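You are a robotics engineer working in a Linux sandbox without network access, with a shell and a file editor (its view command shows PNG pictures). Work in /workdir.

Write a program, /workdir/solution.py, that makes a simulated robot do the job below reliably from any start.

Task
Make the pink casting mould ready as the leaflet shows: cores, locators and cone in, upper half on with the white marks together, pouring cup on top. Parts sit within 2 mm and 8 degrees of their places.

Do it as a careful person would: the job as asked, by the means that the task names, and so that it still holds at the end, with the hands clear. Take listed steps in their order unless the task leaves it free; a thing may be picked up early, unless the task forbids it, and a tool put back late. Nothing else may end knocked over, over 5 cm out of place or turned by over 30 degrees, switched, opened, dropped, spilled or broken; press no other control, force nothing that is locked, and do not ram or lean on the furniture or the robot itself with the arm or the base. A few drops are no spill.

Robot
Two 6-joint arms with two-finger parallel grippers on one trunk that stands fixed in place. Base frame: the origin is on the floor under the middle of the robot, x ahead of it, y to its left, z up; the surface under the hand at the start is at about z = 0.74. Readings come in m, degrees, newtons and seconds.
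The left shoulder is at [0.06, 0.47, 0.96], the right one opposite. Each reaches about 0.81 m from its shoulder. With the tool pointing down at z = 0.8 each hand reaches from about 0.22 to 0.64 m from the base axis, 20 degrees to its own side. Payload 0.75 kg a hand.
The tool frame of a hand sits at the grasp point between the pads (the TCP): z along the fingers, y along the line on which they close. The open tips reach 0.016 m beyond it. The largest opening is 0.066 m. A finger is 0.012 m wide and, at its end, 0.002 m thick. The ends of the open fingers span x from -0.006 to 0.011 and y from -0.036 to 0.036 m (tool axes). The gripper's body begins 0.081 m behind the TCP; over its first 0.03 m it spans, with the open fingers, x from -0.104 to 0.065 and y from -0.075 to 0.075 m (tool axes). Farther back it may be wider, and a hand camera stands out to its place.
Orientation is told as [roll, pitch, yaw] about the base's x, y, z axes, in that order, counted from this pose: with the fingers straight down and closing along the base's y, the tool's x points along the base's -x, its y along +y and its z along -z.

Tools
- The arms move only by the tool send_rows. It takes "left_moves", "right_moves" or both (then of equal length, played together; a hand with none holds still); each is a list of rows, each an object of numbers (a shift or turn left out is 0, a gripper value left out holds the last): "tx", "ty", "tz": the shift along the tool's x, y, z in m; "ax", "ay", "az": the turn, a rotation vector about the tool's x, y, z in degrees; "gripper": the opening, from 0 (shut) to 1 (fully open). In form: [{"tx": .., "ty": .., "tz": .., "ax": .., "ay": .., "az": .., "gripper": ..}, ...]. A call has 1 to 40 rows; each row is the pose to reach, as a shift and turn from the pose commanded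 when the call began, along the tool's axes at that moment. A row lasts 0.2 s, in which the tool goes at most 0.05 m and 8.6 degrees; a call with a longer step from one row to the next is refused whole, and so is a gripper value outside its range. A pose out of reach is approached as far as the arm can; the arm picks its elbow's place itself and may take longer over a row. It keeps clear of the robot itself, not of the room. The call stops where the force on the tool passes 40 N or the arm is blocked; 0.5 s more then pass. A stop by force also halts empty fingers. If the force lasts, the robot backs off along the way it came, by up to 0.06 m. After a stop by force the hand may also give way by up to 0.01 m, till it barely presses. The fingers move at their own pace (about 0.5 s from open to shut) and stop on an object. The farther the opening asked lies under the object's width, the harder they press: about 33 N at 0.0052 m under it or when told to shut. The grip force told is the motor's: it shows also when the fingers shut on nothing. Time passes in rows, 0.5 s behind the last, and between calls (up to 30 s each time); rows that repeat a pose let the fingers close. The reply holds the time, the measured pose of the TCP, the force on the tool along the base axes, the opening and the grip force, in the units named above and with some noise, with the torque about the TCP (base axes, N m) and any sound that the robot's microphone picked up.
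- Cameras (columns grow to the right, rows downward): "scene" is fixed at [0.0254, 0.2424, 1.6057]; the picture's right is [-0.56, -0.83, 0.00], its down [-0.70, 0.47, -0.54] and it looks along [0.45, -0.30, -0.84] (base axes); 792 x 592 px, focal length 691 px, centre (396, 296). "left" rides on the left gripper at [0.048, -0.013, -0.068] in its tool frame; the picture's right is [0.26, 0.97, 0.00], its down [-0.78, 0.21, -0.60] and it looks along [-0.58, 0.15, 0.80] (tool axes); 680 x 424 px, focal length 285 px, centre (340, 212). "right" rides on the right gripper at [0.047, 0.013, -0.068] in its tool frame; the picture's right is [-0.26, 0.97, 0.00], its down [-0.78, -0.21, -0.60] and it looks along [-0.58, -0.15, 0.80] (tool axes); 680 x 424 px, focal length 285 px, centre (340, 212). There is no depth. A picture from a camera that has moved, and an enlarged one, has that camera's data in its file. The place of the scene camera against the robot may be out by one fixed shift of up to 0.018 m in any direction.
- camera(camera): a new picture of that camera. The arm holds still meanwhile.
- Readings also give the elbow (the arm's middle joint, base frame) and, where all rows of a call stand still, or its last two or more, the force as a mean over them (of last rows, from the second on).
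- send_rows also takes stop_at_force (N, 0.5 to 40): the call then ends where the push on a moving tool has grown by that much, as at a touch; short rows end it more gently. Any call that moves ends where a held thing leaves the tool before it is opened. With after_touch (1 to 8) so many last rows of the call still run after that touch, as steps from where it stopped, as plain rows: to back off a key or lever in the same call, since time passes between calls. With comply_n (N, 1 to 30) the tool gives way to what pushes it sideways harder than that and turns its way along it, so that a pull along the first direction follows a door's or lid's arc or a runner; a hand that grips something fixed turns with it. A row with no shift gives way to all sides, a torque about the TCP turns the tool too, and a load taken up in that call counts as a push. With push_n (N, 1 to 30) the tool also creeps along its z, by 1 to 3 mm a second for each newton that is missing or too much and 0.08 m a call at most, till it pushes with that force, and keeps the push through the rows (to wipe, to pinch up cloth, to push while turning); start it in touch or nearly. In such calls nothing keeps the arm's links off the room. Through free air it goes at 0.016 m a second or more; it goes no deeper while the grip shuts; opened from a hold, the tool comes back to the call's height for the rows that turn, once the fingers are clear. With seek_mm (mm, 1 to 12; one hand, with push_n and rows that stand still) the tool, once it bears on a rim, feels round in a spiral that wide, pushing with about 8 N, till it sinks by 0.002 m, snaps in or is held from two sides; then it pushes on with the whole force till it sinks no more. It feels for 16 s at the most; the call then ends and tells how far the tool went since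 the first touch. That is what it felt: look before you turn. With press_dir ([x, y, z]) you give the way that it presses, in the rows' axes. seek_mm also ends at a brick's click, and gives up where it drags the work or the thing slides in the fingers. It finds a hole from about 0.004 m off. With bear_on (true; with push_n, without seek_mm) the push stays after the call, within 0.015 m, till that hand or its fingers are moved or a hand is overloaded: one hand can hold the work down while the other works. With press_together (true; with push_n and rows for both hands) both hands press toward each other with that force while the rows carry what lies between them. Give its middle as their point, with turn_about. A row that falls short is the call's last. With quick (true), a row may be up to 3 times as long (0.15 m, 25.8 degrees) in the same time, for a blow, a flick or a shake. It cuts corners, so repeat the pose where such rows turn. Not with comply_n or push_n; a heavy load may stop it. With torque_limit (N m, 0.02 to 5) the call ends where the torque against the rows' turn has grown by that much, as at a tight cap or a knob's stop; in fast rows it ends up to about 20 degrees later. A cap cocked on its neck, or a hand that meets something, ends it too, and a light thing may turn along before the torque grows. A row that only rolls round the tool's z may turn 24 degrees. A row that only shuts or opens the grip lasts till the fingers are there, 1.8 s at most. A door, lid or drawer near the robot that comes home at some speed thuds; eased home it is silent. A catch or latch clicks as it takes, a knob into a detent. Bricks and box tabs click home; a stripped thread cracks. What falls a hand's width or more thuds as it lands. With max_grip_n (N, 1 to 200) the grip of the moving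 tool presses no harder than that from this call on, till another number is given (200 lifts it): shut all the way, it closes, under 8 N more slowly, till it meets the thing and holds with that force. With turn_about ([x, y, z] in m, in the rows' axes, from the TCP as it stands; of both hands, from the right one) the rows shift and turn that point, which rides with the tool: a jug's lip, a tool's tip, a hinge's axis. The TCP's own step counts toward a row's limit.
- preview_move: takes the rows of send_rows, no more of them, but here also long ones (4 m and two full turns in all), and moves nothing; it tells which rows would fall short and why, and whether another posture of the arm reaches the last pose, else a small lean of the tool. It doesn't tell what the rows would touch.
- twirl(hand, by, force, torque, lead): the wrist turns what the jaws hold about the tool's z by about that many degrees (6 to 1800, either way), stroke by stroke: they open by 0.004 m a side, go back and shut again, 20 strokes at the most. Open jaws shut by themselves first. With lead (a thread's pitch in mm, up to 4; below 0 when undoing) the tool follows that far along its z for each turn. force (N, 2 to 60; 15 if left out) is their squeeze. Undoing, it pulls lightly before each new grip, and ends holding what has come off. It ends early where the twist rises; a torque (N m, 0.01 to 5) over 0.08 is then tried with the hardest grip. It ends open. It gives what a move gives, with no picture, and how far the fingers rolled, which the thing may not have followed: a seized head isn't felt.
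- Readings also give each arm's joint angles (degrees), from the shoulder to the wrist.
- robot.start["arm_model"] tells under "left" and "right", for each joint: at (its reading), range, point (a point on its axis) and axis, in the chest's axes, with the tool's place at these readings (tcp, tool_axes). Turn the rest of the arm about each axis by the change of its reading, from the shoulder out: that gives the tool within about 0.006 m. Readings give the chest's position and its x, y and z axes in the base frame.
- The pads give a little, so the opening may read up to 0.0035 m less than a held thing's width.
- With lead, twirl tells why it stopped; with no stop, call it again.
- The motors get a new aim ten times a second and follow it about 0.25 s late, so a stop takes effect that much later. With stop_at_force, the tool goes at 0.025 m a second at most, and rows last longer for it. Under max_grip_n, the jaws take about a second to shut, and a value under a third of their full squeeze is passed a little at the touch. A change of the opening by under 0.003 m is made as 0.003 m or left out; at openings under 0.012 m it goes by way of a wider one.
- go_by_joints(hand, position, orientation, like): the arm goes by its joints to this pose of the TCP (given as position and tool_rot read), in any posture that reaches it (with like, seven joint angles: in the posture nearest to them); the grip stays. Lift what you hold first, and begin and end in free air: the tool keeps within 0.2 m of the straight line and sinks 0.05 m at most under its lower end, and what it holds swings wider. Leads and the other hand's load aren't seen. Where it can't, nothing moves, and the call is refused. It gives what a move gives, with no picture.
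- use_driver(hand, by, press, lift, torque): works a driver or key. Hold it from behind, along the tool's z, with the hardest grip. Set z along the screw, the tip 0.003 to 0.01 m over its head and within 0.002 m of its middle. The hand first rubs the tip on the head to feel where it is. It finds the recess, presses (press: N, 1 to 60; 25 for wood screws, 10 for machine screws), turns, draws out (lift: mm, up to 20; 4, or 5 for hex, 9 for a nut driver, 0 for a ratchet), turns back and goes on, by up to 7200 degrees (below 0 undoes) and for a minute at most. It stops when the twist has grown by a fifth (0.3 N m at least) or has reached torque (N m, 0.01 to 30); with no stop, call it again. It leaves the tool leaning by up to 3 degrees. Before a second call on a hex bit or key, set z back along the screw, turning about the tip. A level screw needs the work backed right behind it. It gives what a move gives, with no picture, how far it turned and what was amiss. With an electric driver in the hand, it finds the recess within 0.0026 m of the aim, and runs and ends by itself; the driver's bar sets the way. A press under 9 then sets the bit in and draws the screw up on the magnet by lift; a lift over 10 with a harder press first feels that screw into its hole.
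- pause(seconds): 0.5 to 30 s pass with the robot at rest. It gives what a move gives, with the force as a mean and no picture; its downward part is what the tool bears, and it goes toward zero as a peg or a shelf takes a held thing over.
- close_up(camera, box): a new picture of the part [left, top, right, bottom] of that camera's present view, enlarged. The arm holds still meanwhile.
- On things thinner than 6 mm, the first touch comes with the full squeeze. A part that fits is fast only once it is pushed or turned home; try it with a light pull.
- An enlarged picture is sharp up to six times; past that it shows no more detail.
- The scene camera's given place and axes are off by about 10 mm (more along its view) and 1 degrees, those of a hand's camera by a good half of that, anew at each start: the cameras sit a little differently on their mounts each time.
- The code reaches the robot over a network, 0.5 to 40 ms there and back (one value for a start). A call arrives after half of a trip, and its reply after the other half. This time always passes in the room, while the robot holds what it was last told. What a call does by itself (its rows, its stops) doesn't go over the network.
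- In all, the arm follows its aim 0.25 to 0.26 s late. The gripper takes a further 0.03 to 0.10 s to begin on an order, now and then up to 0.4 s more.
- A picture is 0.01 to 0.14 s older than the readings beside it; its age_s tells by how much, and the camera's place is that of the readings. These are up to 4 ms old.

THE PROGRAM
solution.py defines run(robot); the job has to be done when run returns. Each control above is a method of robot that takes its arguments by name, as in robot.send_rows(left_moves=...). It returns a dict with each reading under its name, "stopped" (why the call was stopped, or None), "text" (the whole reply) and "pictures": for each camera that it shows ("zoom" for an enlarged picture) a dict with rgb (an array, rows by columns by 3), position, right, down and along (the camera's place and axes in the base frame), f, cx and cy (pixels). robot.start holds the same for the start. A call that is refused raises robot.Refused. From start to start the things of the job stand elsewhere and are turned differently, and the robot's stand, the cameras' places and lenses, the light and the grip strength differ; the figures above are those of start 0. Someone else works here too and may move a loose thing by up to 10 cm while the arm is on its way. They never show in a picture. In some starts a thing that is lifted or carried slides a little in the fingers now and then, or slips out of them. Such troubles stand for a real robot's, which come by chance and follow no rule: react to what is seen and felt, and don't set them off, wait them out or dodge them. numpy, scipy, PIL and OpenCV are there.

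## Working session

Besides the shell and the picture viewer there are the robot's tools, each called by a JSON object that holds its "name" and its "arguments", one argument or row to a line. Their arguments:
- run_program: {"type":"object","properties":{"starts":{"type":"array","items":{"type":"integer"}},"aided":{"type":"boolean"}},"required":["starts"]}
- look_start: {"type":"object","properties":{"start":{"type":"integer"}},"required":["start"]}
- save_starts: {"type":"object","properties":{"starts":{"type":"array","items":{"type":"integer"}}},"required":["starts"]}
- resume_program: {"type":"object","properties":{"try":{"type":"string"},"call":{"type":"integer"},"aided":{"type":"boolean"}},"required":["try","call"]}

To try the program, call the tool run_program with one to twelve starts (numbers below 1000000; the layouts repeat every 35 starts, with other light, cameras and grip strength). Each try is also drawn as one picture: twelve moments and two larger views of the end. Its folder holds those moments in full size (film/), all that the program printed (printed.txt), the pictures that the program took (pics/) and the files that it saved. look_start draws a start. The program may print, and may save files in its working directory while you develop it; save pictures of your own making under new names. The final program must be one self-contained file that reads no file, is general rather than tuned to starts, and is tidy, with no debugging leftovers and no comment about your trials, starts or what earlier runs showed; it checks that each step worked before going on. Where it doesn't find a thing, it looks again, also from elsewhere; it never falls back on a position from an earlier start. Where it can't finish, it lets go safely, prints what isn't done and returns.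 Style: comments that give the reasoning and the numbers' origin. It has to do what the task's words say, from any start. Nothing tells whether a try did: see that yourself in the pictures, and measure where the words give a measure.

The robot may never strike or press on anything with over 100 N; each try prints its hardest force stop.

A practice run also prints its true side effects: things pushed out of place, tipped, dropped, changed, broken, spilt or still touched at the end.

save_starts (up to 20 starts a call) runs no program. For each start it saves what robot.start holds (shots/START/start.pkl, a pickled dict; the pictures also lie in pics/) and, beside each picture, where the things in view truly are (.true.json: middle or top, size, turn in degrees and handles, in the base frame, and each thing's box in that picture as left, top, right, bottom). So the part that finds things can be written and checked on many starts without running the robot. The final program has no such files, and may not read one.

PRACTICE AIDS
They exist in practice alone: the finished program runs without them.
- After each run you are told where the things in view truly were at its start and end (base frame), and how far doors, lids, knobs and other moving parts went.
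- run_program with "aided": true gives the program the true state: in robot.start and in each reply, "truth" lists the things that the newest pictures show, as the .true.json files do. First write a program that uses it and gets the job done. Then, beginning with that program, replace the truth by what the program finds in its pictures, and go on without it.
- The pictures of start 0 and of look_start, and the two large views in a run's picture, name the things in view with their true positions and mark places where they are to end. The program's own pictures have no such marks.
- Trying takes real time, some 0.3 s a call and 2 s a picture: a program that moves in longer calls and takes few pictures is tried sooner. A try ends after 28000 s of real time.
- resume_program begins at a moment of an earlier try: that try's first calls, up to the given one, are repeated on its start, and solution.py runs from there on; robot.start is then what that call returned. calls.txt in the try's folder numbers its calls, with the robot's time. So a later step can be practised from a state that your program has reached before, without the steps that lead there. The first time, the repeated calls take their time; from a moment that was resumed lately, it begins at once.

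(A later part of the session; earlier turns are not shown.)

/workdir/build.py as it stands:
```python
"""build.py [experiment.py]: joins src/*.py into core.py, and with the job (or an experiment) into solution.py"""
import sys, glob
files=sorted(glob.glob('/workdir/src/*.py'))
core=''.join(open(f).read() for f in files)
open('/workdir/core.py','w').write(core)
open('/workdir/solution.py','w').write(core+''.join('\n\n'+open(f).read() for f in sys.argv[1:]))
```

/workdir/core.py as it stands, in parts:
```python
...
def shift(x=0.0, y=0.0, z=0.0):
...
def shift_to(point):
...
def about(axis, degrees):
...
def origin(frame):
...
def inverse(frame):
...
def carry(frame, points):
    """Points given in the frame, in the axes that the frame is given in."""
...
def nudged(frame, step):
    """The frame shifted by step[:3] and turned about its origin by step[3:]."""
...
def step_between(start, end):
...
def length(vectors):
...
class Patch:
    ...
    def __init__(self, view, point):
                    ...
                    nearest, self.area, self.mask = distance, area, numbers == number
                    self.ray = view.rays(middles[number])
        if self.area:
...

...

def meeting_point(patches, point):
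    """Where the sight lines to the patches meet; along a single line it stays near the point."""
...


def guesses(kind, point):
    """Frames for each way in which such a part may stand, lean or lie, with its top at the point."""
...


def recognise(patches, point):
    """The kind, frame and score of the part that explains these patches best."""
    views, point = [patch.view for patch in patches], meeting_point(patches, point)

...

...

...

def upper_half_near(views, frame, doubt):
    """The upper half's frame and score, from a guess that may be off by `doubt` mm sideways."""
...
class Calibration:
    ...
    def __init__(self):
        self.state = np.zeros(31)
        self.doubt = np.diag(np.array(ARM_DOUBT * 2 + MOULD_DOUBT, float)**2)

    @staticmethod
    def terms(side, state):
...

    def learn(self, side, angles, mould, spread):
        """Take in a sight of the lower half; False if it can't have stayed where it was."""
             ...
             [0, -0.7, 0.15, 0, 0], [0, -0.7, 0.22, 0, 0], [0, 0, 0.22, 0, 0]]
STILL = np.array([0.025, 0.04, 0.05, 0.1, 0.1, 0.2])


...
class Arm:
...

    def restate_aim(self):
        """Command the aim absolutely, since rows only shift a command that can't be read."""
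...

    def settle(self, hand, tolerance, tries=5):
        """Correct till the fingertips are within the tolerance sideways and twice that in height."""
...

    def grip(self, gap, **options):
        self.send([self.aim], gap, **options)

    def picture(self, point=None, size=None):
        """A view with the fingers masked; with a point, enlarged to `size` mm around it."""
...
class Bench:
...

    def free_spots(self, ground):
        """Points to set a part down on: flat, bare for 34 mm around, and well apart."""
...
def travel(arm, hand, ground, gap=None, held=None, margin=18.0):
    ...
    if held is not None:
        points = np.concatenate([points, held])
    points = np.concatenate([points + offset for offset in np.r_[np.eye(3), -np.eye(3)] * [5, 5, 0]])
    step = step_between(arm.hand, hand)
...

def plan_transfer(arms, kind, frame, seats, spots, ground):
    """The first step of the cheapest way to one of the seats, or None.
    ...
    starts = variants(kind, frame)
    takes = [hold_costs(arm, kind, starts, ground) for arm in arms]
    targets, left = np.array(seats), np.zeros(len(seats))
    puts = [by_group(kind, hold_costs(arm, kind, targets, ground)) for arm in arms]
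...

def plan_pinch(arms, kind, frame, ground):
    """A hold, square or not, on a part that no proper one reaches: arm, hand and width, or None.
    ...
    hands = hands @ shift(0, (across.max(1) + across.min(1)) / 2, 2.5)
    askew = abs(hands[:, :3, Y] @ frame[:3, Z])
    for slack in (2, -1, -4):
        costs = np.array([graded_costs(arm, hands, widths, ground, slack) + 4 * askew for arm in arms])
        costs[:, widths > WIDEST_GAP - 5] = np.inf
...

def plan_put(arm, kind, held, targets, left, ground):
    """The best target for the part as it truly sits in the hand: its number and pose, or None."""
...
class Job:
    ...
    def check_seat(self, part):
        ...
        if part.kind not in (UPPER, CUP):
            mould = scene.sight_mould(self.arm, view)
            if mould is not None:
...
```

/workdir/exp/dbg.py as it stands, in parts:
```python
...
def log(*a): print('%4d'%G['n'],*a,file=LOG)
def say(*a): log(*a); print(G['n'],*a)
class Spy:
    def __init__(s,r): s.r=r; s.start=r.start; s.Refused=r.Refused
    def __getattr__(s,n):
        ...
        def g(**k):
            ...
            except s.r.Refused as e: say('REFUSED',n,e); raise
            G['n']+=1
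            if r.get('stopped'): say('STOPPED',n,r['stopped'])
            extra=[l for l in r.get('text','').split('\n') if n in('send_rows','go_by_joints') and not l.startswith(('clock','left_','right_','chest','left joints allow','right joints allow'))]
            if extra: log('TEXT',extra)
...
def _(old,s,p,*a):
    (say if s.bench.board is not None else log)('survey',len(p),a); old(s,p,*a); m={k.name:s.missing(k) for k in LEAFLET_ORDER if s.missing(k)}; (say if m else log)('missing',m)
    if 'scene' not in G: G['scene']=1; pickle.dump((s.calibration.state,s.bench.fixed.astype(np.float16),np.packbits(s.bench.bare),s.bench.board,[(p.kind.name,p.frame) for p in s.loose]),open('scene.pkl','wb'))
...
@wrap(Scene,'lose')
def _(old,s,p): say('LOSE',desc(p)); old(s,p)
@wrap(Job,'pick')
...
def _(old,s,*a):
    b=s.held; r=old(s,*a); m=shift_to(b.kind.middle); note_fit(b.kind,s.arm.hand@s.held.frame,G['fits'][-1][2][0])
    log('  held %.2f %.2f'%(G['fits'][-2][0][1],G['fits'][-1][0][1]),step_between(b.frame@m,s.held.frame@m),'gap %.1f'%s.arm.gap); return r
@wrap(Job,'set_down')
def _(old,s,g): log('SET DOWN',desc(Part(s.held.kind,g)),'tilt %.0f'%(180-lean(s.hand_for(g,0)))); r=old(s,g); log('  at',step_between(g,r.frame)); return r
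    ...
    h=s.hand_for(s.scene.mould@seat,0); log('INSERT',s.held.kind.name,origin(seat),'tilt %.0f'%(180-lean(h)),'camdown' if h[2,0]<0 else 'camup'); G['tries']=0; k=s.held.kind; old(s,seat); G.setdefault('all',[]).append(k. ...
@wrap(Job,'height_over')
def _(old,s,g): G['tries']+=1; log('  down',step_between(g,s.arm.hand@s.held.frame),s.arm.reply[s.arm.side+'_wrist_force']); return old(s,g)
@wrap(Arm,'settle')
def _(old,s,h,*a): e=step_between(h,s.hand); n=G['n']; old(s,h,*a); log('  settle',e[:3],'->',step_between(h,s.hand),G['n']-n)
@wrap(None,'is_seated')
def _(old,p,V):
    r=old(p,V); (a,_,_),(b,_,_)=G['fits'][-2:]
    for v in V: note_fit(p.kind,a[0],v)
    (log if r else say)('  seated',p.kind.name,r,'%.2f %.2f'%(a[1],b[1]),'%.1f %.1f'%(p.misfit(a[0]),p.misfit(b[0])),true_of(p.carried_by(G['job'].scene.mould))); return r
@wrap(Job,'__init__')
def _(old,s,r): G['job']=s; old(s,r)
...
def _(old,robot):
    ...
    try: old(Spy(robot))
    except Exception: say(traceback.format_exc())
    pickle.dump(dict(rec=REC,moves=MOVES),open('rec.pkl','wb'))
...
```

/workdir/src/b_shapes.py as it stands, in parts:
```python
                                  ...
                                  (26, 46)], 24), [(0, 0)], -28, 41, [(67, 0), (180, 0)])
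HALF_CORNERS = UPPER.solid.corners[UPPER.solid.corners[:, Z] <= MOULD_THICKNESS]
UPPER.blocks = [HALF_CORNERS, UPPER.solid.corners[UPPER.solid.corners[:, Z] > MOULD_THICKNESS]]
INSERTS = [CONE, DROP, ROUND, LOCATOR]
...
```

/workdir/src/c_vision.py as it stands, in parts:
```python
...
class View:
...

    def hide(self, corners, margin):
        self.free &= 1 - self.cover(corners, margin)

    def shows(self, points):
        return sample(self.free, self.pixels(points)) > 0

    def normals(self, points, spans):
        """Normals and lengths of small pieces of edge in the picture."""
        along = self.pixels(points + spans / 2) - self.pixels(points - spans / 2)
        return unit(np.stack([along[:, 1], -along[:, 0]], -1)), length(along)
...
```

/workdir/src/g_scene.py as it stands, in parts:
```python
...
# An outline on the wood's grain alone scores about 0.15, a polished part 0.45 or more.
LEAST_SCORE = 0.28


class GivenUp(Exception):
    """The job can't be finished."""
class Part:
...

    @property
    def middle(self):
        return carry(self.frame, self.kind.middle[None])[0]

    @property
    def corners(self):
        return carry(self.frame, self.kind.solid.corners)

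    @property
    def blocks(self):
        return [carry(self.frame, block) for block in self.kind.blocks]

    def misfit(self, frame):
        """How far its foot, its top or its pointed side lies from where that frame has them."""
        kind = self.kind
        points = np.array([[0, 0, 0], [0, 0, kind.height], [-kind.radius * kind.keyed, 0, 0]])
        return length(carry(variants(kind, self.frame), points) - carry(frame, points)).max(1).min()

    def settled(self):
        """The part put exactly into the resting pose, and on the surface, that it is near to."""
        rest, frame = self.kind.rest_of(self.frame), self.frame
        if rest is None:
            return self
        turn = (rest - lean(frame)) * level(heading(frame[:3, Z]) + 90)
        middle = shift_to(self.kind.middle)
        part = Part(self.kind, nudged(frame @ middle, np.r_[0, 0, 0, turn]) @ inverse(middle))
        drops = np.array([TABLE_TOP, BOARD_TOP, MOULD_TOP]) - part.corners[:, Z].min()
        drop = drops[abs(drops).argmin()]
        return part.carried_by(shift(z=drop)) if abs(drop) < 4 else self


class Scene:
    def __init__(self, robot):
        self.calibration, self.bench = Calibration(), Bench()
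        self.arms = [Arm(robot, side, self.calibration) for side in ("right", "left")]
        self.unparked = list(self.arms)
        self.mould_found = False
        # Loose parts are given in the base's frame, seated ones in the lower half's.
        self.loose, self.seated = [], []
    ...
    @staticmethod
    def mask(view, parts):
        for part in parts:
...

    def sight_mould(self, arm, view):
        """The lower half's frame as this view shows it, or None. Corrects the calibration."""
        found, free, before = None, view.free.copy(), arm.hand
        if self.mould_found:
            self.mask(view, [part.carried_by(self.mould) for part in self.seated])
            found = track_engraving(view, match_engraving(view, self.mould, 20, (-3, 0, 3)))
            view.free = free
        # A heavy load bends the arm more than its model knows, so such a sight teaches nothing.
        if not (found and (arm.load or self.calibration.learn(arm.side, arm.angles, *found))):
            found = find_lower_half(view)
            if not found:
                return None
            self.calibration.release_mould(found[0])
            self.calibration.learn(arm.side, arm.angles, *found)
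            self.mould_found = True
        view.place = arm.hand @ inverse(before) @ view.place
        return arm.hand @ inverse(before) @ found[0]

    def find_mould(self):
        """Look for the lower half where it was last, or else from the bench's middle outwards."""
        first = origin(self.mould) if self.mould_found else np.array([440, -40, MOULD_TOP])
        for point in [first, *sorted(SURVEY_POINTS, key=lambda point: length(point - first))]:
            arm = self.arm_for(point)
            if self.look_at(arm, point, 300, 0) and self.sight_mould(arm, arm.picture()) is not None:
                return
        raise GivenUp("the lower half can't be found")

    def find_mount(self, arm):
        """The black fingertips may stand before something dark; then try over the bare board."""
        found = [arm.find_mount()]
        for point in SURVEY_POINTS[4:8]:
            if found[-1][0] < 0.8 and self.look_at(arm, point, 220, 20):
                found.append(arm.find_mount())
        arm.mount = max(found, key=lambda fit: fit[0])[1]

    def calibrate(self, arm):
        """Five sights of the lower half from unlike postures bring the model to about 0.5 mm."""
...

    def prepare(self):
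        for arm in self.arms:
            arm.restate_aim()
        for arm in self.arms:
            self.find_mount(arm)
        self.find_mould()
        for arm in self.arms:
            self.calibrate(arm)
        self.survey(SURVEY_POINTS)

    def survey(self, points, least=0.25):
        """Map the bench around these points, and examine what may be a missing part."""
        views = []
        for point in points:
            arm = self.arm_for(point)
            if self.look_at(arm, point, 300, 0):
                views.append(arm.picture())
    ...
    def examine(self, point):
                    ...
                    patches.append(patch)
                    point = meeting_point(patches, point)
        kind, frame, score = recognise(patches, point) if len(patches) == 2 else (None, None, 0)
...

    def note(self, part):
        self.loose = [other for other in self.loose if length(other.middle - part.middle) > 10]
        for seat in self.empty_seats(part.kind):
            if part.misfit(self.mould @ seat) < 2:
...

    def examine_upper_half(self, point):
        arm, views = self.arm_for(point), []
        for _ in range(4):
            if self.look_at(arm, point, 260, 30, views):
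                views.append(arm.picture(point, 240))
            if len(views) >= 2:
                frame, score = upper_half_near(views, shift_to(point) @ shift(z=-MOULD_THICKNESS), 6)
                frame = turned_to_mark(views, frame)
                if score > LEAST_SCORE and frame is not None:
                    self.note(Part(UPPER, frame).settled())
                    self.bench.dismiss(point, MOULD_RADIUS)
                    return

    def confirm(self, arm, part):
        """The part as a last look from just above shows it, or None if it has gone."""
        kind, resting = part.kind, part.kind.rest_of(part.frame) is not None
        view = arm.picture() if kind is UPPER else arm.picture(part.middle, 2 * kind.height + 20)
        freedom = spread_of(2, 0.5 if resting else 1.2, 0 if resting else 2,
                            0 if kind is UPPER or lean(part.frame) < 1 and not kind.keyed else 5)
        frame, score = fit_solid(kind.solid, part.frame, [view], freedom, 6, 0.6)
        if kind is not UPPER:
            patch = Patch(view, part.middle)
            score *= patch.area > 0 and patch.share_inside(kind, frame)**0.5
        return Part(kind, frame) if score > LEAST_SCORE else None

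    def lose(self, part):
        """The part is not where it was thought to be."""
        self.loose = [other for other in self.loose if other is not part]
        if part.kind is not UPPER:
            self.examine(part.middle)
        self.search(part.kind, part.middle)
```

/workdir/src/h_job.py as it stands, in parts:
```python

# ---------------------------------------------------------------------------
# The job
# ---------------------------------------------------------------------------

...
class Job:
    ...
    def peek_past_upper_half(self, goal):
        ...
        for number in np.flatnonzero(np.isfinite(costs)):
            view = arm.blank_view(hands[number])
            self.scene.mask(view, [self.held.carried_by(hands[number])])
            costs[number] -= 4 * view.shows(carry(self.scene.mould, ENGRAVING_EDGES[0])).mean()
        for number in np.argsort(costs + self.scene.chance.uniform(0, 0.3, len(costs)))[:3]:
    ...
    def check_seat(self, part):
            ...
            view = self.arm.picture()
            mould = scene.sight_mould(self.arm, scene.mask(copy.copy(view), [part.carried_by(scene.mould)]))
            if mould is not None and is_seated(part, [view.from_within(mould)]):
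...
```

```bash
cd /workdir && git init -q . 2>/dev/null; printf 'runs/\nshots/\npics/\nv/\n__pycache__/\nstart0/\n' > .gitignore; cat > ed.py <<'E'
import glob
def _find(a):
    fs=[f for f in glob.glob('/workdir/src/*.py')+['/workdir/exp/dbg.py']*0 if a in open(f).read()]
    if len(fs)!=1 or open(fs[0]).read().count(a)!=1: print('!!! NO UNIQUE MATCH',fs,repr(a[:90])); return None
    return fs[0]
def sub(a,b):
    p=_find(a)
    if p: s=open(p).read(); open(p,'w').write(s.replace(a,b))
def between(a,b,new):
    p=_find(a)
    if p:
        s=open(p).read(); i=s.index(a)
        if b and b not in s[i+1:]: print('!!! NO END',b); return
        j=s.index(b,i+1) if b else len(s); open(p,'w').write(s[:i]+new+s[j:])
E
cat > /tmp/e1.py <<'E'
from ed import *
between('def meeting_point(','def guesses(','''def meeting_point(sights, point):
    """Where these (view, ray) pairs meet; along a single ray it stays near the point."""
    across = [np.eye(3) - np.outer(ray, ray) for _, ray in sights]
    pull = sum(part @ (view.eye - point) for part, (view, _) in zip(across, sights))
    return point + np.linalg.solve(sum(across) + 0.01 * np.eye(3), pull)


''')
sub('self.ray = view.rays(middles[number])','self.sight = view, view.rays(middles[number])')
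sub('views, point = [patch.view for patch in patches], meeting_point(patches, point)','''views = [patch.view for patch in patches]
    point = meeting_point([patch.sight for patch in patches], point)''')
between('def upper_half_near(',None,'''def neck_pixel(view):
    """The steel ring on the upper half's neck, which shows as a hole of 1500 mm2 in the pink."""
    pink = (pinkness(blurred(view.rgb, 1)) > 0).astype(np.uint8)
    outlines, family = cv2.findContours(pink, cv2.RETR_CCOMP, cv2.CHAIN_APPROX_NONE)
    for number, outline in enumerate(outlines):
        if family[0, number, 3] >= 0 and len(outline) > 20:
            flat = view.on_plane(outline[:, 0], MOULD_TOP + 30)[:, :2].astype(np.float32)
            area, radius = cv2.contourArea(flat), cv2.minEnclosingCircle(flat)[1]
            if 950 < area < 2300 and area > 0.65 * np.pi * radius**2:
                return outline[:, 0].mean(0)
    return None


def upper_half_under(views, neck):
    """The frame and score of the upper half whose neck ends at this point; it may lie aslant."""
    turns = [np.eye(4)] + [about(Z, yaw) @ about(Y, tilt) @ about(Z, -yaw)
                           for yaw, tilt in zip(*grid(np.arange(0, 360, 45.0), [7.0, 14.0]))]
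    fits = [fit_solid(UPPER.solid, shift_to(neck) @ turn @ shift(z=-UPPER.height), views,
                      spread_of(2, 2, 2), 3) for turn in turns]
    frame, _ = max(fits, key=lambda fit: fit[1])
    return fit_solid(UPPER.solid, frame, views, spread_of(1, 1.5, 1), 5, 0.6)
''')
between('    def free_spots(','\n\n# ------','''    def free_spots(self, ground, kind):
        """Points to set a part down on: flat, bare as far as the fingers reach, and well apart."""
        spots = []
        for height in (BOARD_TOP, TABLE_TOP):
            room = shrunk(self.bare & (ground.heights == height), max(34, kind.radius + 4) / 2)
            for point in MAP_POINTS[::5, ::5][room[::5, ::5]] + [0, 0, height]:
                near = abs(point[Y]) < 330 + kind.radius and point[X] < 600
                if near and all(length(point - spot) > 65 for spot in spots):
                    spots.append(point)
        return np.array(spots).reshape(-1, 3)
''')
sub('''    def learn(self, side, angles, mould, spread):''','''    def take_load(self, side):
        """A heavy load bends the arm further, by an amount that has to be learnt anew."""
        self.unloaded = self.state[:28].copy(), self.doubt.copy()
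        bending = np.arange(4, 8) + 14 * (side == "right")
        self.doubt[bending, bending] += 0.5**2

    def shed_load(self):
        self.state[:28], self.doubt = self.unloaded

    def learn(self, side, angles, mould, spread):''')
sub('''        self.doubt = np.diag(np.array(ARM_DOUBT * 2 + MOULD_DOUBT, float)**2)
''','''        self.doubt = np.diag(np.array(ARM_DOUBT * 2 + MOULD_DOUBT, float)**2)
        self.unloaded = None
''')
sub('''    def restate_aim(self):''','''    def set_load(self, mass):
        if mass and not self.load:
            self.calibration.take_load(self.side)
        elif self.load and not mass:
            self.calibration.shed_load()
        self.load = mass

    def restate_aim(self):''')
between('    def settle(','    def grip(','''    def slopes(self, point):
        """How far this point of the hand's frame goes for a degree of each joint."""
        near = self.calibration.hand(self.side, self.angles + 0.01 * np.eye(6))
        return (carry(near, point[None])[:, 0] - carry(self.hand, point[None])).T / 0.01

    def settle(self, hand, tolerance, tries):
        """Correct till the fingertips are within the tolerance sideways and twice that in height."""
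        for _ in range(tries):
            miss = origin(hand) - origin(self.hand)
            if length(miss * [1, 1, 0.5]) < tolerance:
                return
            # The three big joints alone make up for a small error of the wrist.
            slopes = self.slopes(np.zeros(3))[:, :3]
            step = np.linalg.solve(slopes.T @ slopes + 0.05 * np.eye(3), slopes.T @ miss)
            self.follow((self.angles + np.r_[step, 0, 0, 0])[None])

    def straight(self, start, end, pace):
        """Joint angles along the straight way between two poses of the hand, `pace` mm apart."""
        step = step_between(start, end)
        count = int(max(length(step[:3]) / pace, length(step[3:]) / 5)) + 1
        return self.angles_for(nudged(start, np.linspace(0, 1, count + 1)[1:, None] * step))

    def line(self, hand, pace=10.0, gap=None, **options):
        self.follow(self.straight(self.hand, hand, pace), gap, **options)

    def swung_up(self, hand, height):
        """The pose from which the shoulder alone lowers the hand by so much into this one."""
        reach = length((origin(hand) - SHOULDERS[self.side])[:2])
        angles = self.angles_for(hand) - np.degrees(height / reach) * SHOULDER
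        return self.calibration.hand(self.side, angles)

    def swing_in(self, foot, mouth, end):
        """Lead this point of the hand's frame through the mouth of a hole, and go on to `end`.

        Joints that start together break loose at different times, which throws the hand a
        millimetre or two off its line. So the light wrist joints take aim first, and then the
        shoulder alone swings the point 3 mm deep into the hole.
        """
        for tries_left in range(4, -1, -1):
            slopes, miss = self.slopes(foot), mouth - carry(self.hand, foot[None])[0]
            step = np.linalg.solve(slopes.T @ slopes + np.diag(RELUCTANCE), slopes.T @ miss)
            swing = step * SHOULDER
            if length(slopes @ swing - miss) < 0.35 or not tries_left:
                break
            self.follow((self.angles + step - swing)[None])
        swing -= 3 / slopes[Z, 1] * SHOULDER
        arc = self.angles + np.array([0.25, 0.5, 0.75, 1, 1])[:, None] * swing
        rest = self.straight(self.calibration.hand(self.side, arc[-1]), end, 2.5)
        self.follow(np.vstack([arc, rest]), free=False)

''')
between('    def picture(self, point=None','    def find_mount(','''    def view_from(self, hand, picture=None):
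        """What the camera sees with the hand in this pose, the fingers masked."""
        view = View(picture or self.robot.start["pictures"][self.side], hand @ self.mount)
        for side in (-1, 1):
            corners = carry(hand, finger(side, self.gap, 75).reshape(-1, 3))
            view.hide(corners, 0.8 * view.scale(origin(hand)))
        return view

    def picture(self, point=None, size=None):
        """A new view; with a point, enlarged to `size` mm around it."""
        if point is None:
            return self.view_from(self.hand, self.robot.camera(camera=self.side)["pictures"][self.side])
        whole = self.view_from(self.hand)
        frame = np.array(whole.free.shape[::-1], float)
        half = frame / 2 * np.clip(size * whole.scale(point) / frame[1], 1 / 6, 1)
        middle = np.clip(whole.pixels(point), half, frame - half)
        box = np.r_[middle - half, middle + half].clip(0, np.tile(frame, 2))
        reply = self.robot.close_up(camera=self.side, box=box.tolist())
        return self.view_from(self.hand, reply["pictures"]["zoom"])

''')
sub('arm.blank_view(','arm.view_from(')
sub('''STILL = np.array([0.025, 0.04, 0.05, 0.1, 0.1, 0.2])
''','''# Steps under these angles, about 0.2 mm at the fingertips, are lost in the friction.
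STILL = np.array([0.025, 0.04, 0.05, 0.05, 0.05, 0.2])
SHOULDER = np.eye(6)[1]
# Weights for a fine correction, in mm2 to the square degree: the wrist is to do most of it.
RELUCTANCE = [4, 0, 2, 0.05, 0.05, 1000]
''')
sub('''        points = np.concatenate([points, held])
''','''        points = np.concatenate([points, held.skin])
''')
between('def plan_put(',None,'''def put_costs(arm, hands, ground, slack=0):
    """The pose costs for a hand that puts a part down; it may lean up to 58 degrees for that."""
    usable = (lean(hands) > 122 + slack) & (abs(hands[:, Z, Y]) < np.sin(np.radians(28 - slack)))
    costs = np.full(len(hands), np.inf)
    costs[usable] = pose_costs(arm, hands[usable], opening_for(arm.gap), ground, slack)
    return costs + abs(arm.angles_for(hands) - arm.angles).max(1, initial=0) / 400


def plan_put(arm, kind, held, targets, left, ground):
    """The best target for the part as it truly sits in the hand: its number and pose, or None."""
    spins = about(Z, np.zeros(1) if kind.keyed else np.arange(0, 360, 5.0))
    which, spin = grid(np.flatnonzero(np.isfinite(left)), np.arange(len(spins)))
    frames = targets[which] @ spins[spin]
    costs = put_costs(arm, frames @ inverse(held), ground) + left[which]
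    if not np.isfinite(costs).any():
        return None
    return which[costs.argmin()], frames[costs.argmin()]
''')
sub('def plan_transfer(arms, kind, frame, seats, spots, ground):','''def wariness(hands, tried):
    """A cost for poses of the hand that are like those of grips that have come to nothing."""
    costs = np.zeros(hands.shape[:-2])
    for hand in tried:
        # Scaled so that a turn of 20 degrees counts as much as a shift of 25 mm.
        costs += 2 * np.exp(-(((hands - hand) * [2, 2, 2, 0.04])**2).sum((-1, -2)))
    return costs


def plan_transfer(arms, kind, frame, seats, spots, ground, tried):''')
sub('''    takes = [hold_costs(arm, kind, starts, ground) for arm in arms]
''','''    wary = wariness(starts[:, None] @ HOLDS[kind].hands, tried)
    takes = [hold_costs(arm, kind, starts, ground) + wary for arm in arms]
''')
sub('def plan_pinch(arms, kind, frame, ground):','def plan_pinch(arms, kind, frame, ground, tried):')
sub('''    askew = abs(hands[:, :3, Y] @ frame[:3, Z])
''','''    extra = 4 * abs(hands[:, :3, Y] @ frame[:3, Z]) + wariness(hands, tried)
''')
sub('slack) + 4 * askew for arm','slack) + extra for arm')
sub('''LEAST_SCORE = 0.28
''','''LEAST_SCORE = 0.28
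# How far over its seat a part that misses its hole comes to rest.
ENTRIES = {CONE: 4, DROP: 10, ROUND: 8, LOCATOR: 6, UPPER: 14, CUP: 14}
''')
between('    def settled(self):','class Scene:','''    @property
    def skin(self):
        """Its corners, and points between them and its axis."""
        corners = self.kind.solid.corners
        return carry(self.frame, np.vstack([corners * [size, size, 1] for size in (1, 0.7, 0.35)]))

    def righted(self):
        """The part turned about its middle into the nearest resting pose."""
        frame, middle = self.frame, shift_to(self.kind.middle)
        turn = (self.kind.rest_of(frame, 180) - lean(frame)) * level(heading(frame[:3, Z]) + 90)
        return Part(self.kind, nudged(frame @ middle, np.r_[0, 0, 0, turn]) @ inverse(middle))

    def settled(self):
        """The part put exactly into the resting pose, and on the surface, that it is near to."""
        part = self.righted()
        drops = np.array([TABLE_TOP, BOARD_TOP, MOULD_TOP]) - part.corners[:, Z].min()
        drop = drops[abs(drops).argmin()]
        near = abs(drop) < 4 and self.kind.rest_of(self.frame) is not None
        return part.carried_by(shift(z=drop)) if near else self


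def seat_scores(part, views):
    kind, seat = part.kind, part.frame
    solid = Above(kind.solid, ENTRIES[kind] + 1)
    _, home = fit_solid(solid, seat, views, spread_of(0.25, 0.3, 1, kind.keyed), 4, 0.6, 0.01)
    _, free = fit_solid(solid, shift(z=3) @ seat, views, spread_of(1, 3, 4, 3 * kind.keyed), 6, 0.6)
    return home, free


def is_seated(part, views):
    """Whether these views, given in the lower half's frame, show the part in its seat."""
    home, free = seat_scores(part, views)
    # The freer fit always scores a little better, so it counts only if it does so clearly.
    return home > max(free - 0.1, 0.55 if part.kind is LOCATOR else LEAST_SCORE)


''')
sub('''        self.mould_found = False
''','''        self.calibrated = self.mould_found = self.mapped = False
''')
between('    def sight_mould(','    def find_mould(','''    def sight_mould(self, arm, view):
        """The lower half's frame as this view shows it, or None. Corrects the calibration."""
        if self.closed:
            return self.sight_closed_mould(view)
        found, before = None, arm.hand
        if self.mould_found:
            bare = self.masked(view, [part.carried_by(self.mould) for part in self.seated])
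            found = track_engraving(bare, match_engraving(bare, self.mould, 20, (-3, 0, 3)))
        if not (found and self.calibration.learn(arm.side, arm.angles, *found)):
            found = find_lower_half(view)
            if not found:
                return None
            # If the lower half has moved, the board with all that is on it may have done so too.
            self.mapped &= length(origin(found[0]) - origin(self.mould)) < 10
            self.calibration.release_mould(found[0])
            self.calibration.learn(arm.side, arm.angles, *found)
            self.mould_found = True
        view.place = arm.hand @ inverse(before) @ view.place
        return arm.hand @ inverse(before) @ found[0]

    def sight_closed_mould(self, view):
        """Once it is on, the upper half stands for the lower one."""
        guess, neck = self.mould, neck_pixel(view)
        if neck is not None and self.empty_seats(CUP):
            middle = view.on_plane(neck, MOULD_TOP + UPPER.height)
            guesses = [guess, shift(*(middle - origin(guess))[:2]) @ guess]
        else:
            guesses = [guess]
        fits = [fit_solid(UPPER.solid, guess, [view], spread_of(2, 1, 0), 6, 0.6) for guess in guesses]
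        frame, score = max(fits, key=lambda fit: fit[1])
        if score < 0.45:
            return None
        self.calibration.release_mould(frame)
        return frame

''')
between('''    def mask(view, parts):''','    def sight_mould(','''    def masked(view, parts):
        view = copy.copy(view)
        for part in parts:
            for block in part.blocks:
                view.hide(block, 1.5 * view.scale(part.middle))
        return view

''')
between('    def prepare(self):','    def survey(','''    def prepare(self):
        for arm in self.arms:
            arm.restate_aim()
        for arm in self.arms:
            self.find_mount(arm)
        self.find_mould()
        for arm in self.arms:
            self.calibrate(arm)
        self.calibrated = True

    def map_bench(self):
        self.bench, self.loose = Bench(), []
        self.survey(SURVEY_POINTS)
        self.mapped = True

''')
sub('point = meeting_point(patches, point)','point = meeting_point([seen.sight for seen in patches], point)')
between('    def examine_upper_half(','    def confirm(','''    def examine_upper_half(self, point):
        """Find the upper half near the point. Only with all pins in it can it lie so low on them."""
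        arm, sights, neck = self.arm_for(point), [], np.r_[point[:2], MOULD_TOP + 30]
        for _ in range(5):
            if not self.look_at(arm, neck - [0, 0, 20], 260, 30, [view for view, _ in sights]):
                continue
            view = arm.picture(neck - [0, 0, 20], 250)
            pixel = neck_pixel(view)
            if pixel is None:
                continue
            sights.append((view, view.rays(pixel)))
            neck, views = meeting_point(sights, neck), [view for view, _ in sights]
            frame, score = upper_half_under(views, neck) if len(views) > 1 else (None, 0)
            frame = turned_to_mark(views, frame) if score > LEAST_SCORE else None
            if frame is not None:
                self.bench.dismiss(neck, MOULD_RADIUS)
                shifted, turned = step_between(self.mould, frame).reshape(2, 3)
                if abs(shifted[Z]) < 1.8 and lean(frame) < 1 and length(turned) < 10:
                    self.calibration.release_mould(frame)
                    return self.seated.append(Part(UPPER, np.eye(4)))
                return self.loose.append(Part(UPPER, frame).settled())

    def inspect(self):
        """See from at least two sides which of the open seats are filled; False if some don't show."""
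        parts = [Part(kind, seat) for kind in ([CUP] if self.closed else INSERTS) for seat in kind.seats]
        middles, showings = np.array([part.middle for part in parts]), np.zeros(len(parts))
        point = carry(self.mould, middles).mean(0)
        arm, views, taken = self.arm_for(point), [], []
        for _ in range(4):
            if showings.min() < 2 and self.look_at(arm, point, 250, 35, taken):
                taken.append(arm.picture(point, 200))
                mould = self.sight_mould(arm, taken[-1])
                if mould is not None:
                    views.append(taken[-1].from_within(mould))
                    showings += views[-1].shows(middles)
        if not showings.all():
            self.find_mould()
            return False
        filled = [part for part in parts if is_seated(part, views)]
        self.seated = [part for part in self.seated if self.closed and part.kind is not CUP] + filled
        for part in filled:
            self.forget_near(part.carried_by(self.mould).middle)
        return True

''')
sub('''    def note(self, part):
        self.loose = [other for other in self.loose if length(other.middle - part.middle) > 10]
''','''    def forget_near(self, point):
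        self.loose = [part for part in self.loose if length(part.middle - point) > 10]

    def note(self, part):
        self.forget_near(part.middle)
''')
between('    def lose(',None,'''    def lose(self, part):
        """The part is not known to be where it was thought to be."""
        self.loose = [other for other in self.loose if other is not part]
        if part.kind is UPPER:
            self.examine_upper_half(part.middle)
        else:
            if length((part.middle - origin(self.mould))[:2]) < MOULD_RADIUS:
                self.inspect()
            if self.missing(part.kind):
                self.examine(part.middle)
        self.search(part.kind, part.middle)
''')
sub('''    def hide(self, corners, margin):
        self.free &= 1 - self.cover(corners, margin)
''','''    def hide(self, corners, margin):
        self.free = self.free & 1 - self.cover(corners, margin)

    def from_within(self, frame):
        """The same view with its place given in that frame."""
        view = copy.copy(self)
        view.place = inverse(frame) @ self.place
        return view
''')
sub("mould = scene.sight_mould(self.arm, scene.mask(copy.copy(view), [part.carried_by(scene.mould)]))","mould = scene.sight_mould(self.arm, view)")
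sub('''            self.scene.mask(view, [self.held.carried_by(hands[number])])
''','''            view = self.scene.masked(view, [self.held.carried_by(hands[number])])
''')
E
PYTHONPATH=. python /tmp/e1.py; sed -i 's/\.mask(/.masked(/' src/g_scene.py src/h_job.py; grep -n "masked(" src/*.py | cut -c1-170; git add -A >/dev/null; git commit -qm wip
```

```text
src/g_scene.py:160:    def masked(view, parts):
src/g_scene.py:173:            bare = self.masked(view, [part.carried_by(self.mould) for part in self.seated])
src/g_scene.py:254:        self.bench.take_in([self.masked(view, self.parts()) for view in views], self.mould)
src/g_scene.py:279:                patch = Patch(self.masked(arm.picture(point, 100), self.parts()), point)
src/h_job.py:210:        view = self.scene.masked(self.arm.picture(), [self.held.carried_by(self.arm.hand)])
src/h_job.py:222:            view = self.scene.masked(view, [self.held.carried_by(hands[number])])bash: git: command not found
bash: git: command not found
```

```bash
cd /workdir && cat > /tmp/e2.py <<'E'
from ed import *
between('        guess, neck = self.mould, neck_pixel(view)','        if score < 0.45:','''        guesses, neck = [self.mould], neck_pixel(view)
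        if neck is not None:
            middle = view.on_plane(neck, MOULD_TOP + UPPER.height)
            guesses.append(shift(*(middle - origin(self.mould))[:2]) @ self.mould)
        fits = [fit_solid(DISC, guess, [view], spread_of(2, 1, 0), 6, 0.6) for guess in guesses]
        frame, score = max(fits, key=lambda fit: fit[1])
''')
sub('''HALF_CORNERS = UPPER.solid.corners[UPPER.solid.corners[:, Z] <= MOULD_THICKNESS]
UPPER.blocks = [HALF_CORNERS, UPPER''','''DISC = Turned([(MOULD_RADIUS, 0), (MOULD_RADIUS, MOULD_THICKNESS)])
UPPER.blocks = [DISC.corners, UPPER''')
import re
s=open('exp/dbg.py').read()
s=s.replace("            G['n']+=1\n","            G['n']+=1\n            if G['n']>BUDGET: raise OutOfCalls()\n")
s=s.replace("class Spy:","BUDGET=1000\nclass OutOfCalls(Exception): pass\nclass Spy:")
s=s.replace("'right joints allow'))","'right joints allow')) and 'stops so far' not in l")
s=s.replace("""@wrap(Job,'set_down')""","""@wrap(Job,'gripping')
def _(old,s):
    r=old(s)
    if not r: say('NO GRIP gap %.1f'%s.arm.gap)
    return r
@wrap(Job,'can_put')
def _(old,s,g):
    r=old(s,g)
    if not r: say('CANNOT PUT')
    return r
@wrap(Arm,'set_load')
def _(old,s,m):
    if s.load: log('  load offsets',(s.calibration.state[:28]-s.calibration.unloaded[0])*10,s.lag*10)
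    old(s,m)
@wrap(Arm,'swing_in')
def _(old,s,foot,mouth,end):
    n=G['n']; a=carry(s.hand,foot[None])[0]-mouth; old(s,foot,mouth,end); log('  swing from',a,'calls',G['n']-n)
@wrap(Job,'enter')
def _(old,s,g,v):
    G['tries']+=1; b=s.held; r=old(s,g,v); T=true_of(s.held.carried_by(s.arm.hand))
    log('  down',r,step_between(g,s.arm.hand@b.frame)[:3],step_between(g,s.arm.hand@s.held.frame),s.arm.reply[s.arm.side+'_wrist_force'],T); return r
@wrap(None,'upper_half_under')
def _(old,V,neck):
    f,sc=old(V,neck); log('  upper',origin(f),'lean %.1f score %.2f'%(lean(f),sc),true_of(Part(UPPER,f)))
    for v in V: note_fit(UPPER,f,v)
    return f,sc
@wrap(Scene,'sight_closed_mould')
def _(old,s,v):
    m=s.mould; r=old(s,v); (f,sc)=max((x[0] for x in G['fits'][-2:] if x[2][0] is v),key=lambda x:x[1]); log('  closed %.2f'%sc,step_between(m,f)[:3]); note_fit(UPPER,f,v); return r
@wrap(Scene,'inspect')
def _(old,s): log('inspect'); G['insp']=1; r=old(s); G['insp']=0; log('inspected',r,len(s.seated)); return r
@wrap(Job,'set_down')""")
s=s[:s.index("@wrap(Job,'height_over')")]+s[s.index("@wrap(Arm,'settle')"):]
s=s[:s.index("@wrap(None,'is_seated')")]+'''@wrap(None,'is_seated')
def _(old,p,V):
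    r=old(p,V); (a,_,_),(b,_,_)=G['fits'][-2:]
    for v in V: note_fit(p.kind,a[0],v)
    (log if r or G.get('insp') else say)('  seated',p.kind.name,r,'%.2f %.2f'%(a[1],b[1]),'%.1f %.1f'%(p.misfit(a[0]),p.misfit(b[0])),true_of(p.carried_by(G['job'].scene.mould))); return r
'''+s[s.index("@wrap(Job,'__init__')"):]
s=s.replace("log('  held %.2f %.2f'%(G['fits'][-2][0][1],G['fits'][-1][0][1]),step_between(b.frame@m,s.held.frame@m),'gap %.1f'%s.arm.gap)","log('  held %.2f %.2f %.2f'%tuple(x[0][1] for x in G['fits'][-3:]),step_between(b.frame@m,s.held.frame@m),'gap %.1f'%s.arm.gap,true_of(s.held.carried_by(s.arm.hand)))")
s=s.replace("    except Exception: say(","    except OutOfCalls: say('OUT OF CALLS')\n    except Exception: say(")
s=s.replace("def _(old,s,p): say('LOSE',desc(p)); old(s,p)","def _(old,s,p): (log if p.kind in(UPPER,CUP) else say)('LOSE',desc(p)); old(s,p)")
s=s.replace("(say if s.bench.board is not None else log)('survey',len(p),a)","log('survey',len(p),a)")
s=s.replace("def say(*a): log(*a); print(G['n'],*a)","def say(*a):\n    log(*a); G['said']=G.get('said',0)+1\n    if G['said']<8 or a[0].startswith(('END','Trace','OUT')): print(G['n'],' '.join(map(str,a))[:(900 if a[0].startswith('Trace') else 90)])")
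open('exp/dbg.py','w').write(s)
E
PYTHONPATH=. python /tmp/e2.py; sed -i 's/HALF_CORNERS/DISC.corners/g' src/*.py; python build.py exp/dbg.py; pip list 2>/dev/null | grep -i -E "flake|lint|ruff"; cat > exp/seat1.py <<'E'
import sys; sys.path.insert(0,'/workdir')
from show import *
KN={'drop core':DROP,'round core':ROUND,'domed locator':LOCATOR,'spreader cone':CONE}
R=recs(sys.argv[1]); S={}
for n,r in R.items():
    if r.get('seen') is None or not r['truth'] or n>int(sys.argv[2]): continue
    v=view_of(r); m=v.place@r['seen']; w=v.from_within(m)
    if r['gap']<20 or length(w.eye)>330: continue
    M=[t for t in r['truth'] if t['name']=='lower mould half']
    if not M: continue
    T=shift_to(np.array(M[0]['centre'])*1000+[0,0,10])@about(Z,M[0]['yaw']+90.)
    for k in INSERTS:
        for seat in k.seats:
            p=Part(k,seat)
            if not w.shows(p.corners).all() or angle_between(w.eye-p.middle,-DOWN)>55: continue
            c=p.carried_by(T).middle
            near=[t for t in r['truth'] if t['name'] in KN and length(np.array(t['centre'])*1000-c)<12]
            st='empty' if not near else 'ok' if near[0]['tilt']%180<4 and abs(near[0]['centre'][2]*1000-c[2])<1.5 else 'bad'
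            h,f=seat_scores(p,[w]); S.setdefault((k.name,st),[]).append((h,f-h,n))
for k in sorted(S): a=np.array(S[k]); print(k,len(a),np.percentile(a[:,0],[0,5,50,95,100]),np.percentile(a[:,1],[0,50,95,100]))
E
python exp/seat1.py 012_start3 930; python - <<'E'
import sys; sys.path.insert(0,'/workdir')
from show import *
R=recs('012_start3')
for n in (947,950,970,973,941,943,945,931): v=view_of(R[n]); p=neck_pixel(v); print(n,p, p is not None and v.on_plane(p,794))
V=[view_of(R[n]) for n in(947,950)]; nk=meeting_point([(v,v.rays(neck_pixel(v))) for v in V],np.array([378,-193,802.])); print(nk); t=time.time(); f,s=upper_half_under(V,nk); print(origin(f),lean(f),s,time.time()-t)
E
```

```text
('cone', 'empty') 14 [0.2  0.2  0.36 0.76 0.8 ] [0.07 0.38 0.71 0.72]
('cone', 'ok') 13 [0.72 0.73 0.92 0.98 0.98] [-0.    0.01  0.03  0.05]
('drop core', 'empty') 58 [-0.06 -0.04  0.13  0.62  0.71] [-0.    0.2   0.61  0.77]
('drop core', 'ok') 59 [-0.03  0.29  0.47  0.68  0.71] [-0.02  0.02  0.08  0.13]
('locator', 'empty') 86 [0.06 0.11 0.33 0.96 0.99] [-0.09  0.05  0.76  0.86]
('round core', 'empty') 62 [0.03 0.08 0.36 0.63 0.82] [-0.02  0.04  0.52  0.6 ]
('round core', 'ok') 57 [0.08 0.48 0.7  0.86 0.89] [-0.01  0.02  0.09  0.13]
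947 [343.84 227.34] [ 377.89 -191.86  794.  ]
950 [339.45 238.59] [ 376.91 -196.33  794.  ]
970 [341.18 226.  ] [ 377.84 -191.87  794.  ]
973 [339.43 231.78] [ 379.64 -195.54  794.  ]
941 [338.   215.93] [ 379.15 -193.09  794.  ]
943 [387.17 100.16] [ 378.71 -193.73  794.  ]
945 [275.26  66.26] [ 379.56 -194.59  794.  ]
931 [334.26 140.31] [ 377.75 -191.36  794.  ]
[ 378.48 -193.31  790.8 ]
[ 378.67 -193.33  751.65] 0.367158917645522 0.7868135874083056 0.6129975318908691
```

```bash
cd /workdir && sed -i "s/M\[0\]\['yaw'\]+90\./M[0]['yaw']-90./" exp/seat1.py && cat >> exp/seat1.py <<'E'
for k in sorted(S):
    a=np.array(S[k]); lim=.55 if k[0]=='locator' else .28
    yes=a[:,0]>np.maximum(a[:,0]+a[:,1]-.1,lim)
    print(k,'wrong:',[(int(n),round(h,2),round(d,2)) for h,d,n in a[yes!=(k[1]=='ok')].tolist()])
E
python exp/seat1.py 012_start3 930
```

```text
('cone', 'empty') 14 [0.2  0.2  0.36 0.76 0.8 ] [0.07 0.38 0.71 0.72]
('cone', 'ok') 13 [0.72 0.73 0.92 0.98 0.98] [-0.    0.01  0.03  0.05]
('drop core', 'empty') 56 [-0.06 -0.04  0.11  0.5   0.71] [-0.    0.22  0.62  0.77]
('drop core', 'ok') 61 [0.28 0.31 0.48 0.68 0.71] [-0.02  0.02  0.08  0.13]
('locator', 'bad') 9 [0.12 0.15 0.28 0.71 0.77] [0.04 0.1  0.43 0.58]
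('locator', 'empty') 49 [0.06 0.08 0.19 0.85 0.96] [-0.09  0.09  0.8   0.86]
('locator', 'ok') 28 [0.82 0.86 0.91 0.99 0.99] [-0.01  0.03  0.09  0.14]
('round core', 'empty') 61 [0.03 0.08 0.35 0.5  0.68] [-0.02  0.04  0.52  0.6 ]
('round core', 'ok') 58 [0.45 0.49 0.7  0.86 0.89] [-0.01  0.02  0.09  0.13]
('cone', 'empty') wrong: []
('cone', 'ok') wrong: []
('drop core', 'empty') wrong: [(9, 0.71, 0.07), (12, 0.69, 0.03)]
('drop core', 'ok') wrong: [(298, 0.28, 0.03), (449, 0.35, 0.13), (619, 0.28, 0.06), (686, 0.39, 0.11)]
('locator', 'bad') wrong: [(622, 0.77, 0.05), (725, 0.62, 0.06)]
('locator', 'empty') wrong: [(9, 0.96, 0.04), (18, 0.96, 0.04)]
('locator', 'ok') wrong: [(574, 0.82, 0.14), (652, 0.84, 0.1)]
('round core', 'empty') wrong: [(7, 0.28, 0.02), (7, 0.39, 0.02), (9, 0.35, -0.01), (9, 0.36, 0.02), (12, 0.42, 0.01), (12, 0.39, 0.04), (15, 0.41, 0.01), (15, 0.35, 0.06), (18, 0.39, 0.08), (18, 0.43, 0.04), (18, 0.63, -0.0), (18, 0.4, 0.02), (20, 0.43, 0.02), (20, 0.38, 0.02), (25, 0.4, -0.0), (28, 0.44, 0.01), (28, 0.41, 0.02), (32, 0.34, 0.02), (32, 0.38, -0.02), (32, 0.68, 0.1), (32, 0.3, 0.08), (34, 0.39, 0.05), (34, 0.46, 0.0), (34, 0.37, 0.04), (48, 0.32, 0.1), (48, 0.42, 0.04), (174, 0.34, -0.01), (184, 0.37, 0.03), (222, 0.43, 0.03), (243, 0.34, 0.08), (243, 0.45, 0.01), (265, 0.31, 0.03), (265, 0.37, 0.02), (298, 0.41, 0.02)]
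('round core', 'ok') wrong: [(619, 0.46, 0.13), (784, 0.45, 0.13)]
```

```bash
cd /workdir && cat > /tmp/e3.py <<'E'
from ed import *
between('def seat_scores(','class Scene:','''def seat_scores(part, views):
    kind, seat = part.kind, part.frame
    top = part.corners[kind.solid.corners[:, Z] > kind.height - 4.5]
    tones = [pinkness(blurred(view.rgb, 0.7))[view.cover(top) & view.free > 0] for view in views]
    solid = Above(kind.solid, ENTRIES[kind] + 1)
    _, home = fit_solid(solid, seat, views, spread_of(0.25, 0.3, 1, kind.keyed), 4, 0.6, 0.01)
    _, free = fit_solid(solid, shift(z=3) @ seat, views, spread_of(1, 3, 4, 3 * kind.keyed), 6, 0.6)
    return home, free, min([(tone < 0).mean() for tone in tones if len(tone)], default=0)


def is_seated(part, views):
    """Whether these views, given in the lower half's frame, show the part in its seat."""
    home, free, solid = seat_scores(part, views)
    # The freer fit always scores a little better, so it counts only if it does so clearly.
    return solid > 0.8 and home > max(free - 0.15, 0.65 if part.kind is LOCATOR else 0.25)


''')
E
PYTHONPATH=. python /tmp/e3.py; python build.py exp/dbg.py; python - <<'E'
s=open('exp/seat1.py').read()
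s=s.replace("h,f=seat_scores(p,[w]); S.setdefault((k.name,st),[]).append((h,f-h,n))","h,f,c=seat_scores(p,[w]); S.setdefault((k.name,st),[]).append((h,f-h,n,c))")
s=s.replace("np.percentile(a[:,1],[0,50,95,100]))","np.percentile(a[:,1],[0,50,95,100]),np.percentile(a[:,3],[0,5,50,95,100]))")
s=s.replace("lim=.55 if k[0]=='locator' else .28","lim=.65 if k[0]=='locator' else .25").replace("yes=a[:,0]>np.maximum(a[:,0]+a[:,1]-.1,lim)","yes=(a[:,0]>np.maximum(a[:,0]+a[:,1]-.15,lim))&(a[:,3]>.8)").replace("round(d,2)) for h,d,n in","round(d,2),round(c,2)) for h,d,n,c in")
open('exp/seat1.py','w').write(s)
E
python exp/seat1.py 012_start3 930;  python exp/seat1.py 012_start2 400
```

```text
('cone', 'empty') 14 [0.2  0.2  0.36 0.76 0.8 ] [0.07 0.38 0.71 0.72] [0.   0.   0.   0.87 1.  ]
('cone', 'ok') 13 [0.72 0.73 0.92 0.98 0.98] [-0.    0.01  0.03  0.05] [0.97 0.99 1.   1.   1.  ]
('drop core', 'empty') 56 [-0.06 -0.04  0.11  0.5   0.71] [-0.    0.22  0.62  0.77] [0.   0.   0.05 0.44 0.49]
('drop core', 'ok') 61 [0.28 0.31 0.48 0.68 0.71] [-0.02  0.02  0.08  0.13] [0.93 0.95 0.98 0.99 1.  ]
('locator', 'bad') 9 [0.12 0.15 0.28 0.71 0.77] [0.04 0.1  0.43 0.58] [0.56 0.62 0.9  0.99 1.  ]
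('locator', 'empty') 49 [0.06 0.08 0.19 0.85 0.96] [-0.09  0.09  0.8   0.86] [0.   0.   0.07 0.63 0.84]
('locator', 'ok') 28 [0.82 0.86 0.91 0.99 0.99] [-0.01  0.03  0.09  0.14] [0.86 0.87 0.92 1.   1.  ]
('round core', 'empty') 61 [0.03 0.08 0.35 0.5  0.68] [-0.02  0.04  0.52  0.6 ] [0.   0.   0.03 0.4  0.58]
('round core', 'ok') 58 [0.45 0.49 0.7  0.86 0.89] [-0.01  0.02  0.09  0.13] [0.65 0.67 0.79 0.91 0.95]
('cone', 'empty') wrong: []
('cone', 'ok') wrong: []
('drop core', 'empty') wrong: []
('drop core', 'ok') wrong: []
('locator', 'bad') wrong: []
('locator', 'empty') wrong: []
('locator', 'ok') wrong: []
('round core', 'empty') wrong: []
('round core', 'ok') wrong: [(325, 0.77, 0.01, 0.79), (345, 0.83, 0.02, 0.74), (390, 0.82, 0.0, 0.8), (414, 0.85, 0.0, 0.74), (479, 0.76, 0.01, 0.75), (504, 0.64, 0.03, 0.65), (534, 0.86, 0.01, 0.74), (534, 0.73, 0.02, 0.77), (534, 0.85, -0.0, 0.76), (574, 0.83, 0.01, 0.74), (574, 0.89, -0.01, 0.71), (617, 0.69, 0.02, 0.67), (617, 0.87, -0.01, 0.74), (619, 0.7, 0.01, 0.75), (622, 0.76, 0.03, 0.72), (622, 0.8, -0.0, 0.75), (622, 0.75, 0.05, 0.75), (652, 0.67, 0.03, 0.69), (725, 0.66, 0.01, 0.67), (725, 0.89, 0.0, 0.73), (786, 0.77, 0.0, 0.71), (786, 0.82, 0.0, 0.73), (786, 0.65, 0.07, 0.8), (786, 0.76, 0.03, 0.74), (789, 0.71, 0.01, 0.72), (891, 0.82, 0.01, 0.77), (918, 0.77, -0.01, 0.73), (918, 0.79, 0.01, 0.78), (925, 0.81, 0.0, 0.79), (928, 0.66, 0.02, 0.77), (928, 0.69, 0.01, 0.66), (928, 0.76, 0.0, 0.75), (928, 0.57, 0.08, 0.8)]
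('cone', 'empty') 12 [0.08 0.15 0.71 0.86 0.93] [0.02 0.2  0.67 0.7 ] [0. 0. 0. 0. 0.]
('cone', 'ok') 4 [0.73 0.74 0.84 0.98 1.  ] [0.   0.01 0.02 0.02] [0.94 0.95 1.   1.   1.  ]
('drop core', 'empty') 60 [-0.05 -0.02  0.16  0.65  0.74] [-0.01  0.46  0.66  0.73] [0.   0.   0.01 0.3  0.31]
('drop core', 'ok') 3 [0.43 0.45 0.63 0.68 0.69] [0.   0.01 0.03 0.03] [0.96 0.97 0.98 1.   1.  ]
('locator', 'empty') 43 [0.08 0.1  0.28 0.99 0.99] [-0.05  0.13  0.79  0.84] [0.   0.   0.01 0.37 0.42]
('round core', 'empty') 61 [0.03 0.07 0.35 0.68 0.79] [-0.04  0.06  0.49  0.68] [0.   0.   0.01 0.25 0.37]
('cone', 'empty') wrong: []
('cone', 'ok') wrong: []
('drop core', 'empty') wrong: []
('drop core', 'ok') wrong: []
('locator', 'empty') wrong: []
('round core', 'empty') wrong: []
```

```bash
cd /workdir && sed -i 's/> kind.height - 4.5\]/> kind.height - 2]/' src/g_scene.py && python build.py exp/dbg.py && python exp/seat1.py 012_start3 930 | cut -c1-250; python -m pyflakes core.py 2>&1 | head; python - <<'E'
import ast,builtins
src=open('/workdir/solution.py').read(); t=ast.parse(src)
names={n.id for n in ast.walk(t) if isinstance(n,ast.Name) and isinstance(n.ctx,ast.Store)}|{n.name for n in ast.walk(t) if isinstance(n,(ast.FunctionDef,ast.ClassDef))}|{a.arg for n in ast.walk(t) if isinstance(n,ast.arguments) for a in n.args+n.kwonlyargs+[x for x in (n.vararg,n.kwarg) if x]}|{(a.asname or a.name) for n in ast.walk(t) if isinstance(n,(ast.Import,ast.ImportFrom)) for a in n.names}|{n.name for n in ast.walk(t) if isinstance(n,ast.ExceptHandler)}
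print({n.id for n in ast.walk(t) if isinstance(n,ast.Name)}-names-set(dir(builtins)))
E
```

```text
('cone', 'empty') 14 [0.2  0.2  0.36 0.76 0.8 ] [0.07 0.38 0.71 0.72] [0.   0.   0.   0.87 1.  ]
('cone', 'ok') 13 [0.72 0.73 0.92 0.98 0.98] [-0.    0.01  0.03  0.05] [0.97 0.99 1.   1.   1.  ]
('drop core', 'empty') 56 [-0.06 -0.04  0.11  0.5   0.71] [-0.    0.22  0.62  0.77] [0.   0.   0.02 0.47 0.62]
('drop core', 'ok') 61 [0.28 0.31 0.48 0.68 0.71] [-0.02  0.02  0.08  0.13] [0.98 0.99 1.   1.   1.  ]
('locator', 'bad') 9 [0.12 0.15 0.28 0.71 0.77] [0.04 0.1  0.43 0.58] [0.64 0.64 0.96 1.   1.  ]
('locator', 'empty') 49 [0.06 0.08 0.19 0.85 0.96] [-0.09  0.09  0.8   0.86] [0.   0.   0.03 0.91 1.  ]
('locator', 'ok') 28 [0.82 0.86 0.91 0.99 0.99] [-0.01  0.03  0.09  0.14] [0.91 0.93 1.   1.   1.  ]
('round core', 'empty') 61 [0.03 0.08 0.35 0.5  0.68] [-0.02  0.04  0.52  0.6 ] [0.   0.   0.02 0.43 0.63]
('round core', 'ok') 58 [0.45 0.49 0.7  0.86 0.89] [-0.01  0.02  0.09  0.13] [0.9  0.92 0.98 1.   1.  ]
('cone', 'empty') wrong: []
('cone', 'ok') wrong: []
('drop core', 'empty') wrong: []
('drop core', 'ok') wrong: []
('locator', 'bad') wrong: []
('locator', 'empty') wrong: []
('locator', 'ok') wrong: []
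('round core', 'empty') wrong: []
('round core', 'ok') wrong: []
python3.13: No module named pyflakes
set()
```

```bash
cd /workdir && mkdir -p old && cp -r src old/013 && rm -rf runs/*/pics && df -h . | tail -1
```

```text
/dev/vda        252G  1.9G   80G   3% /
```

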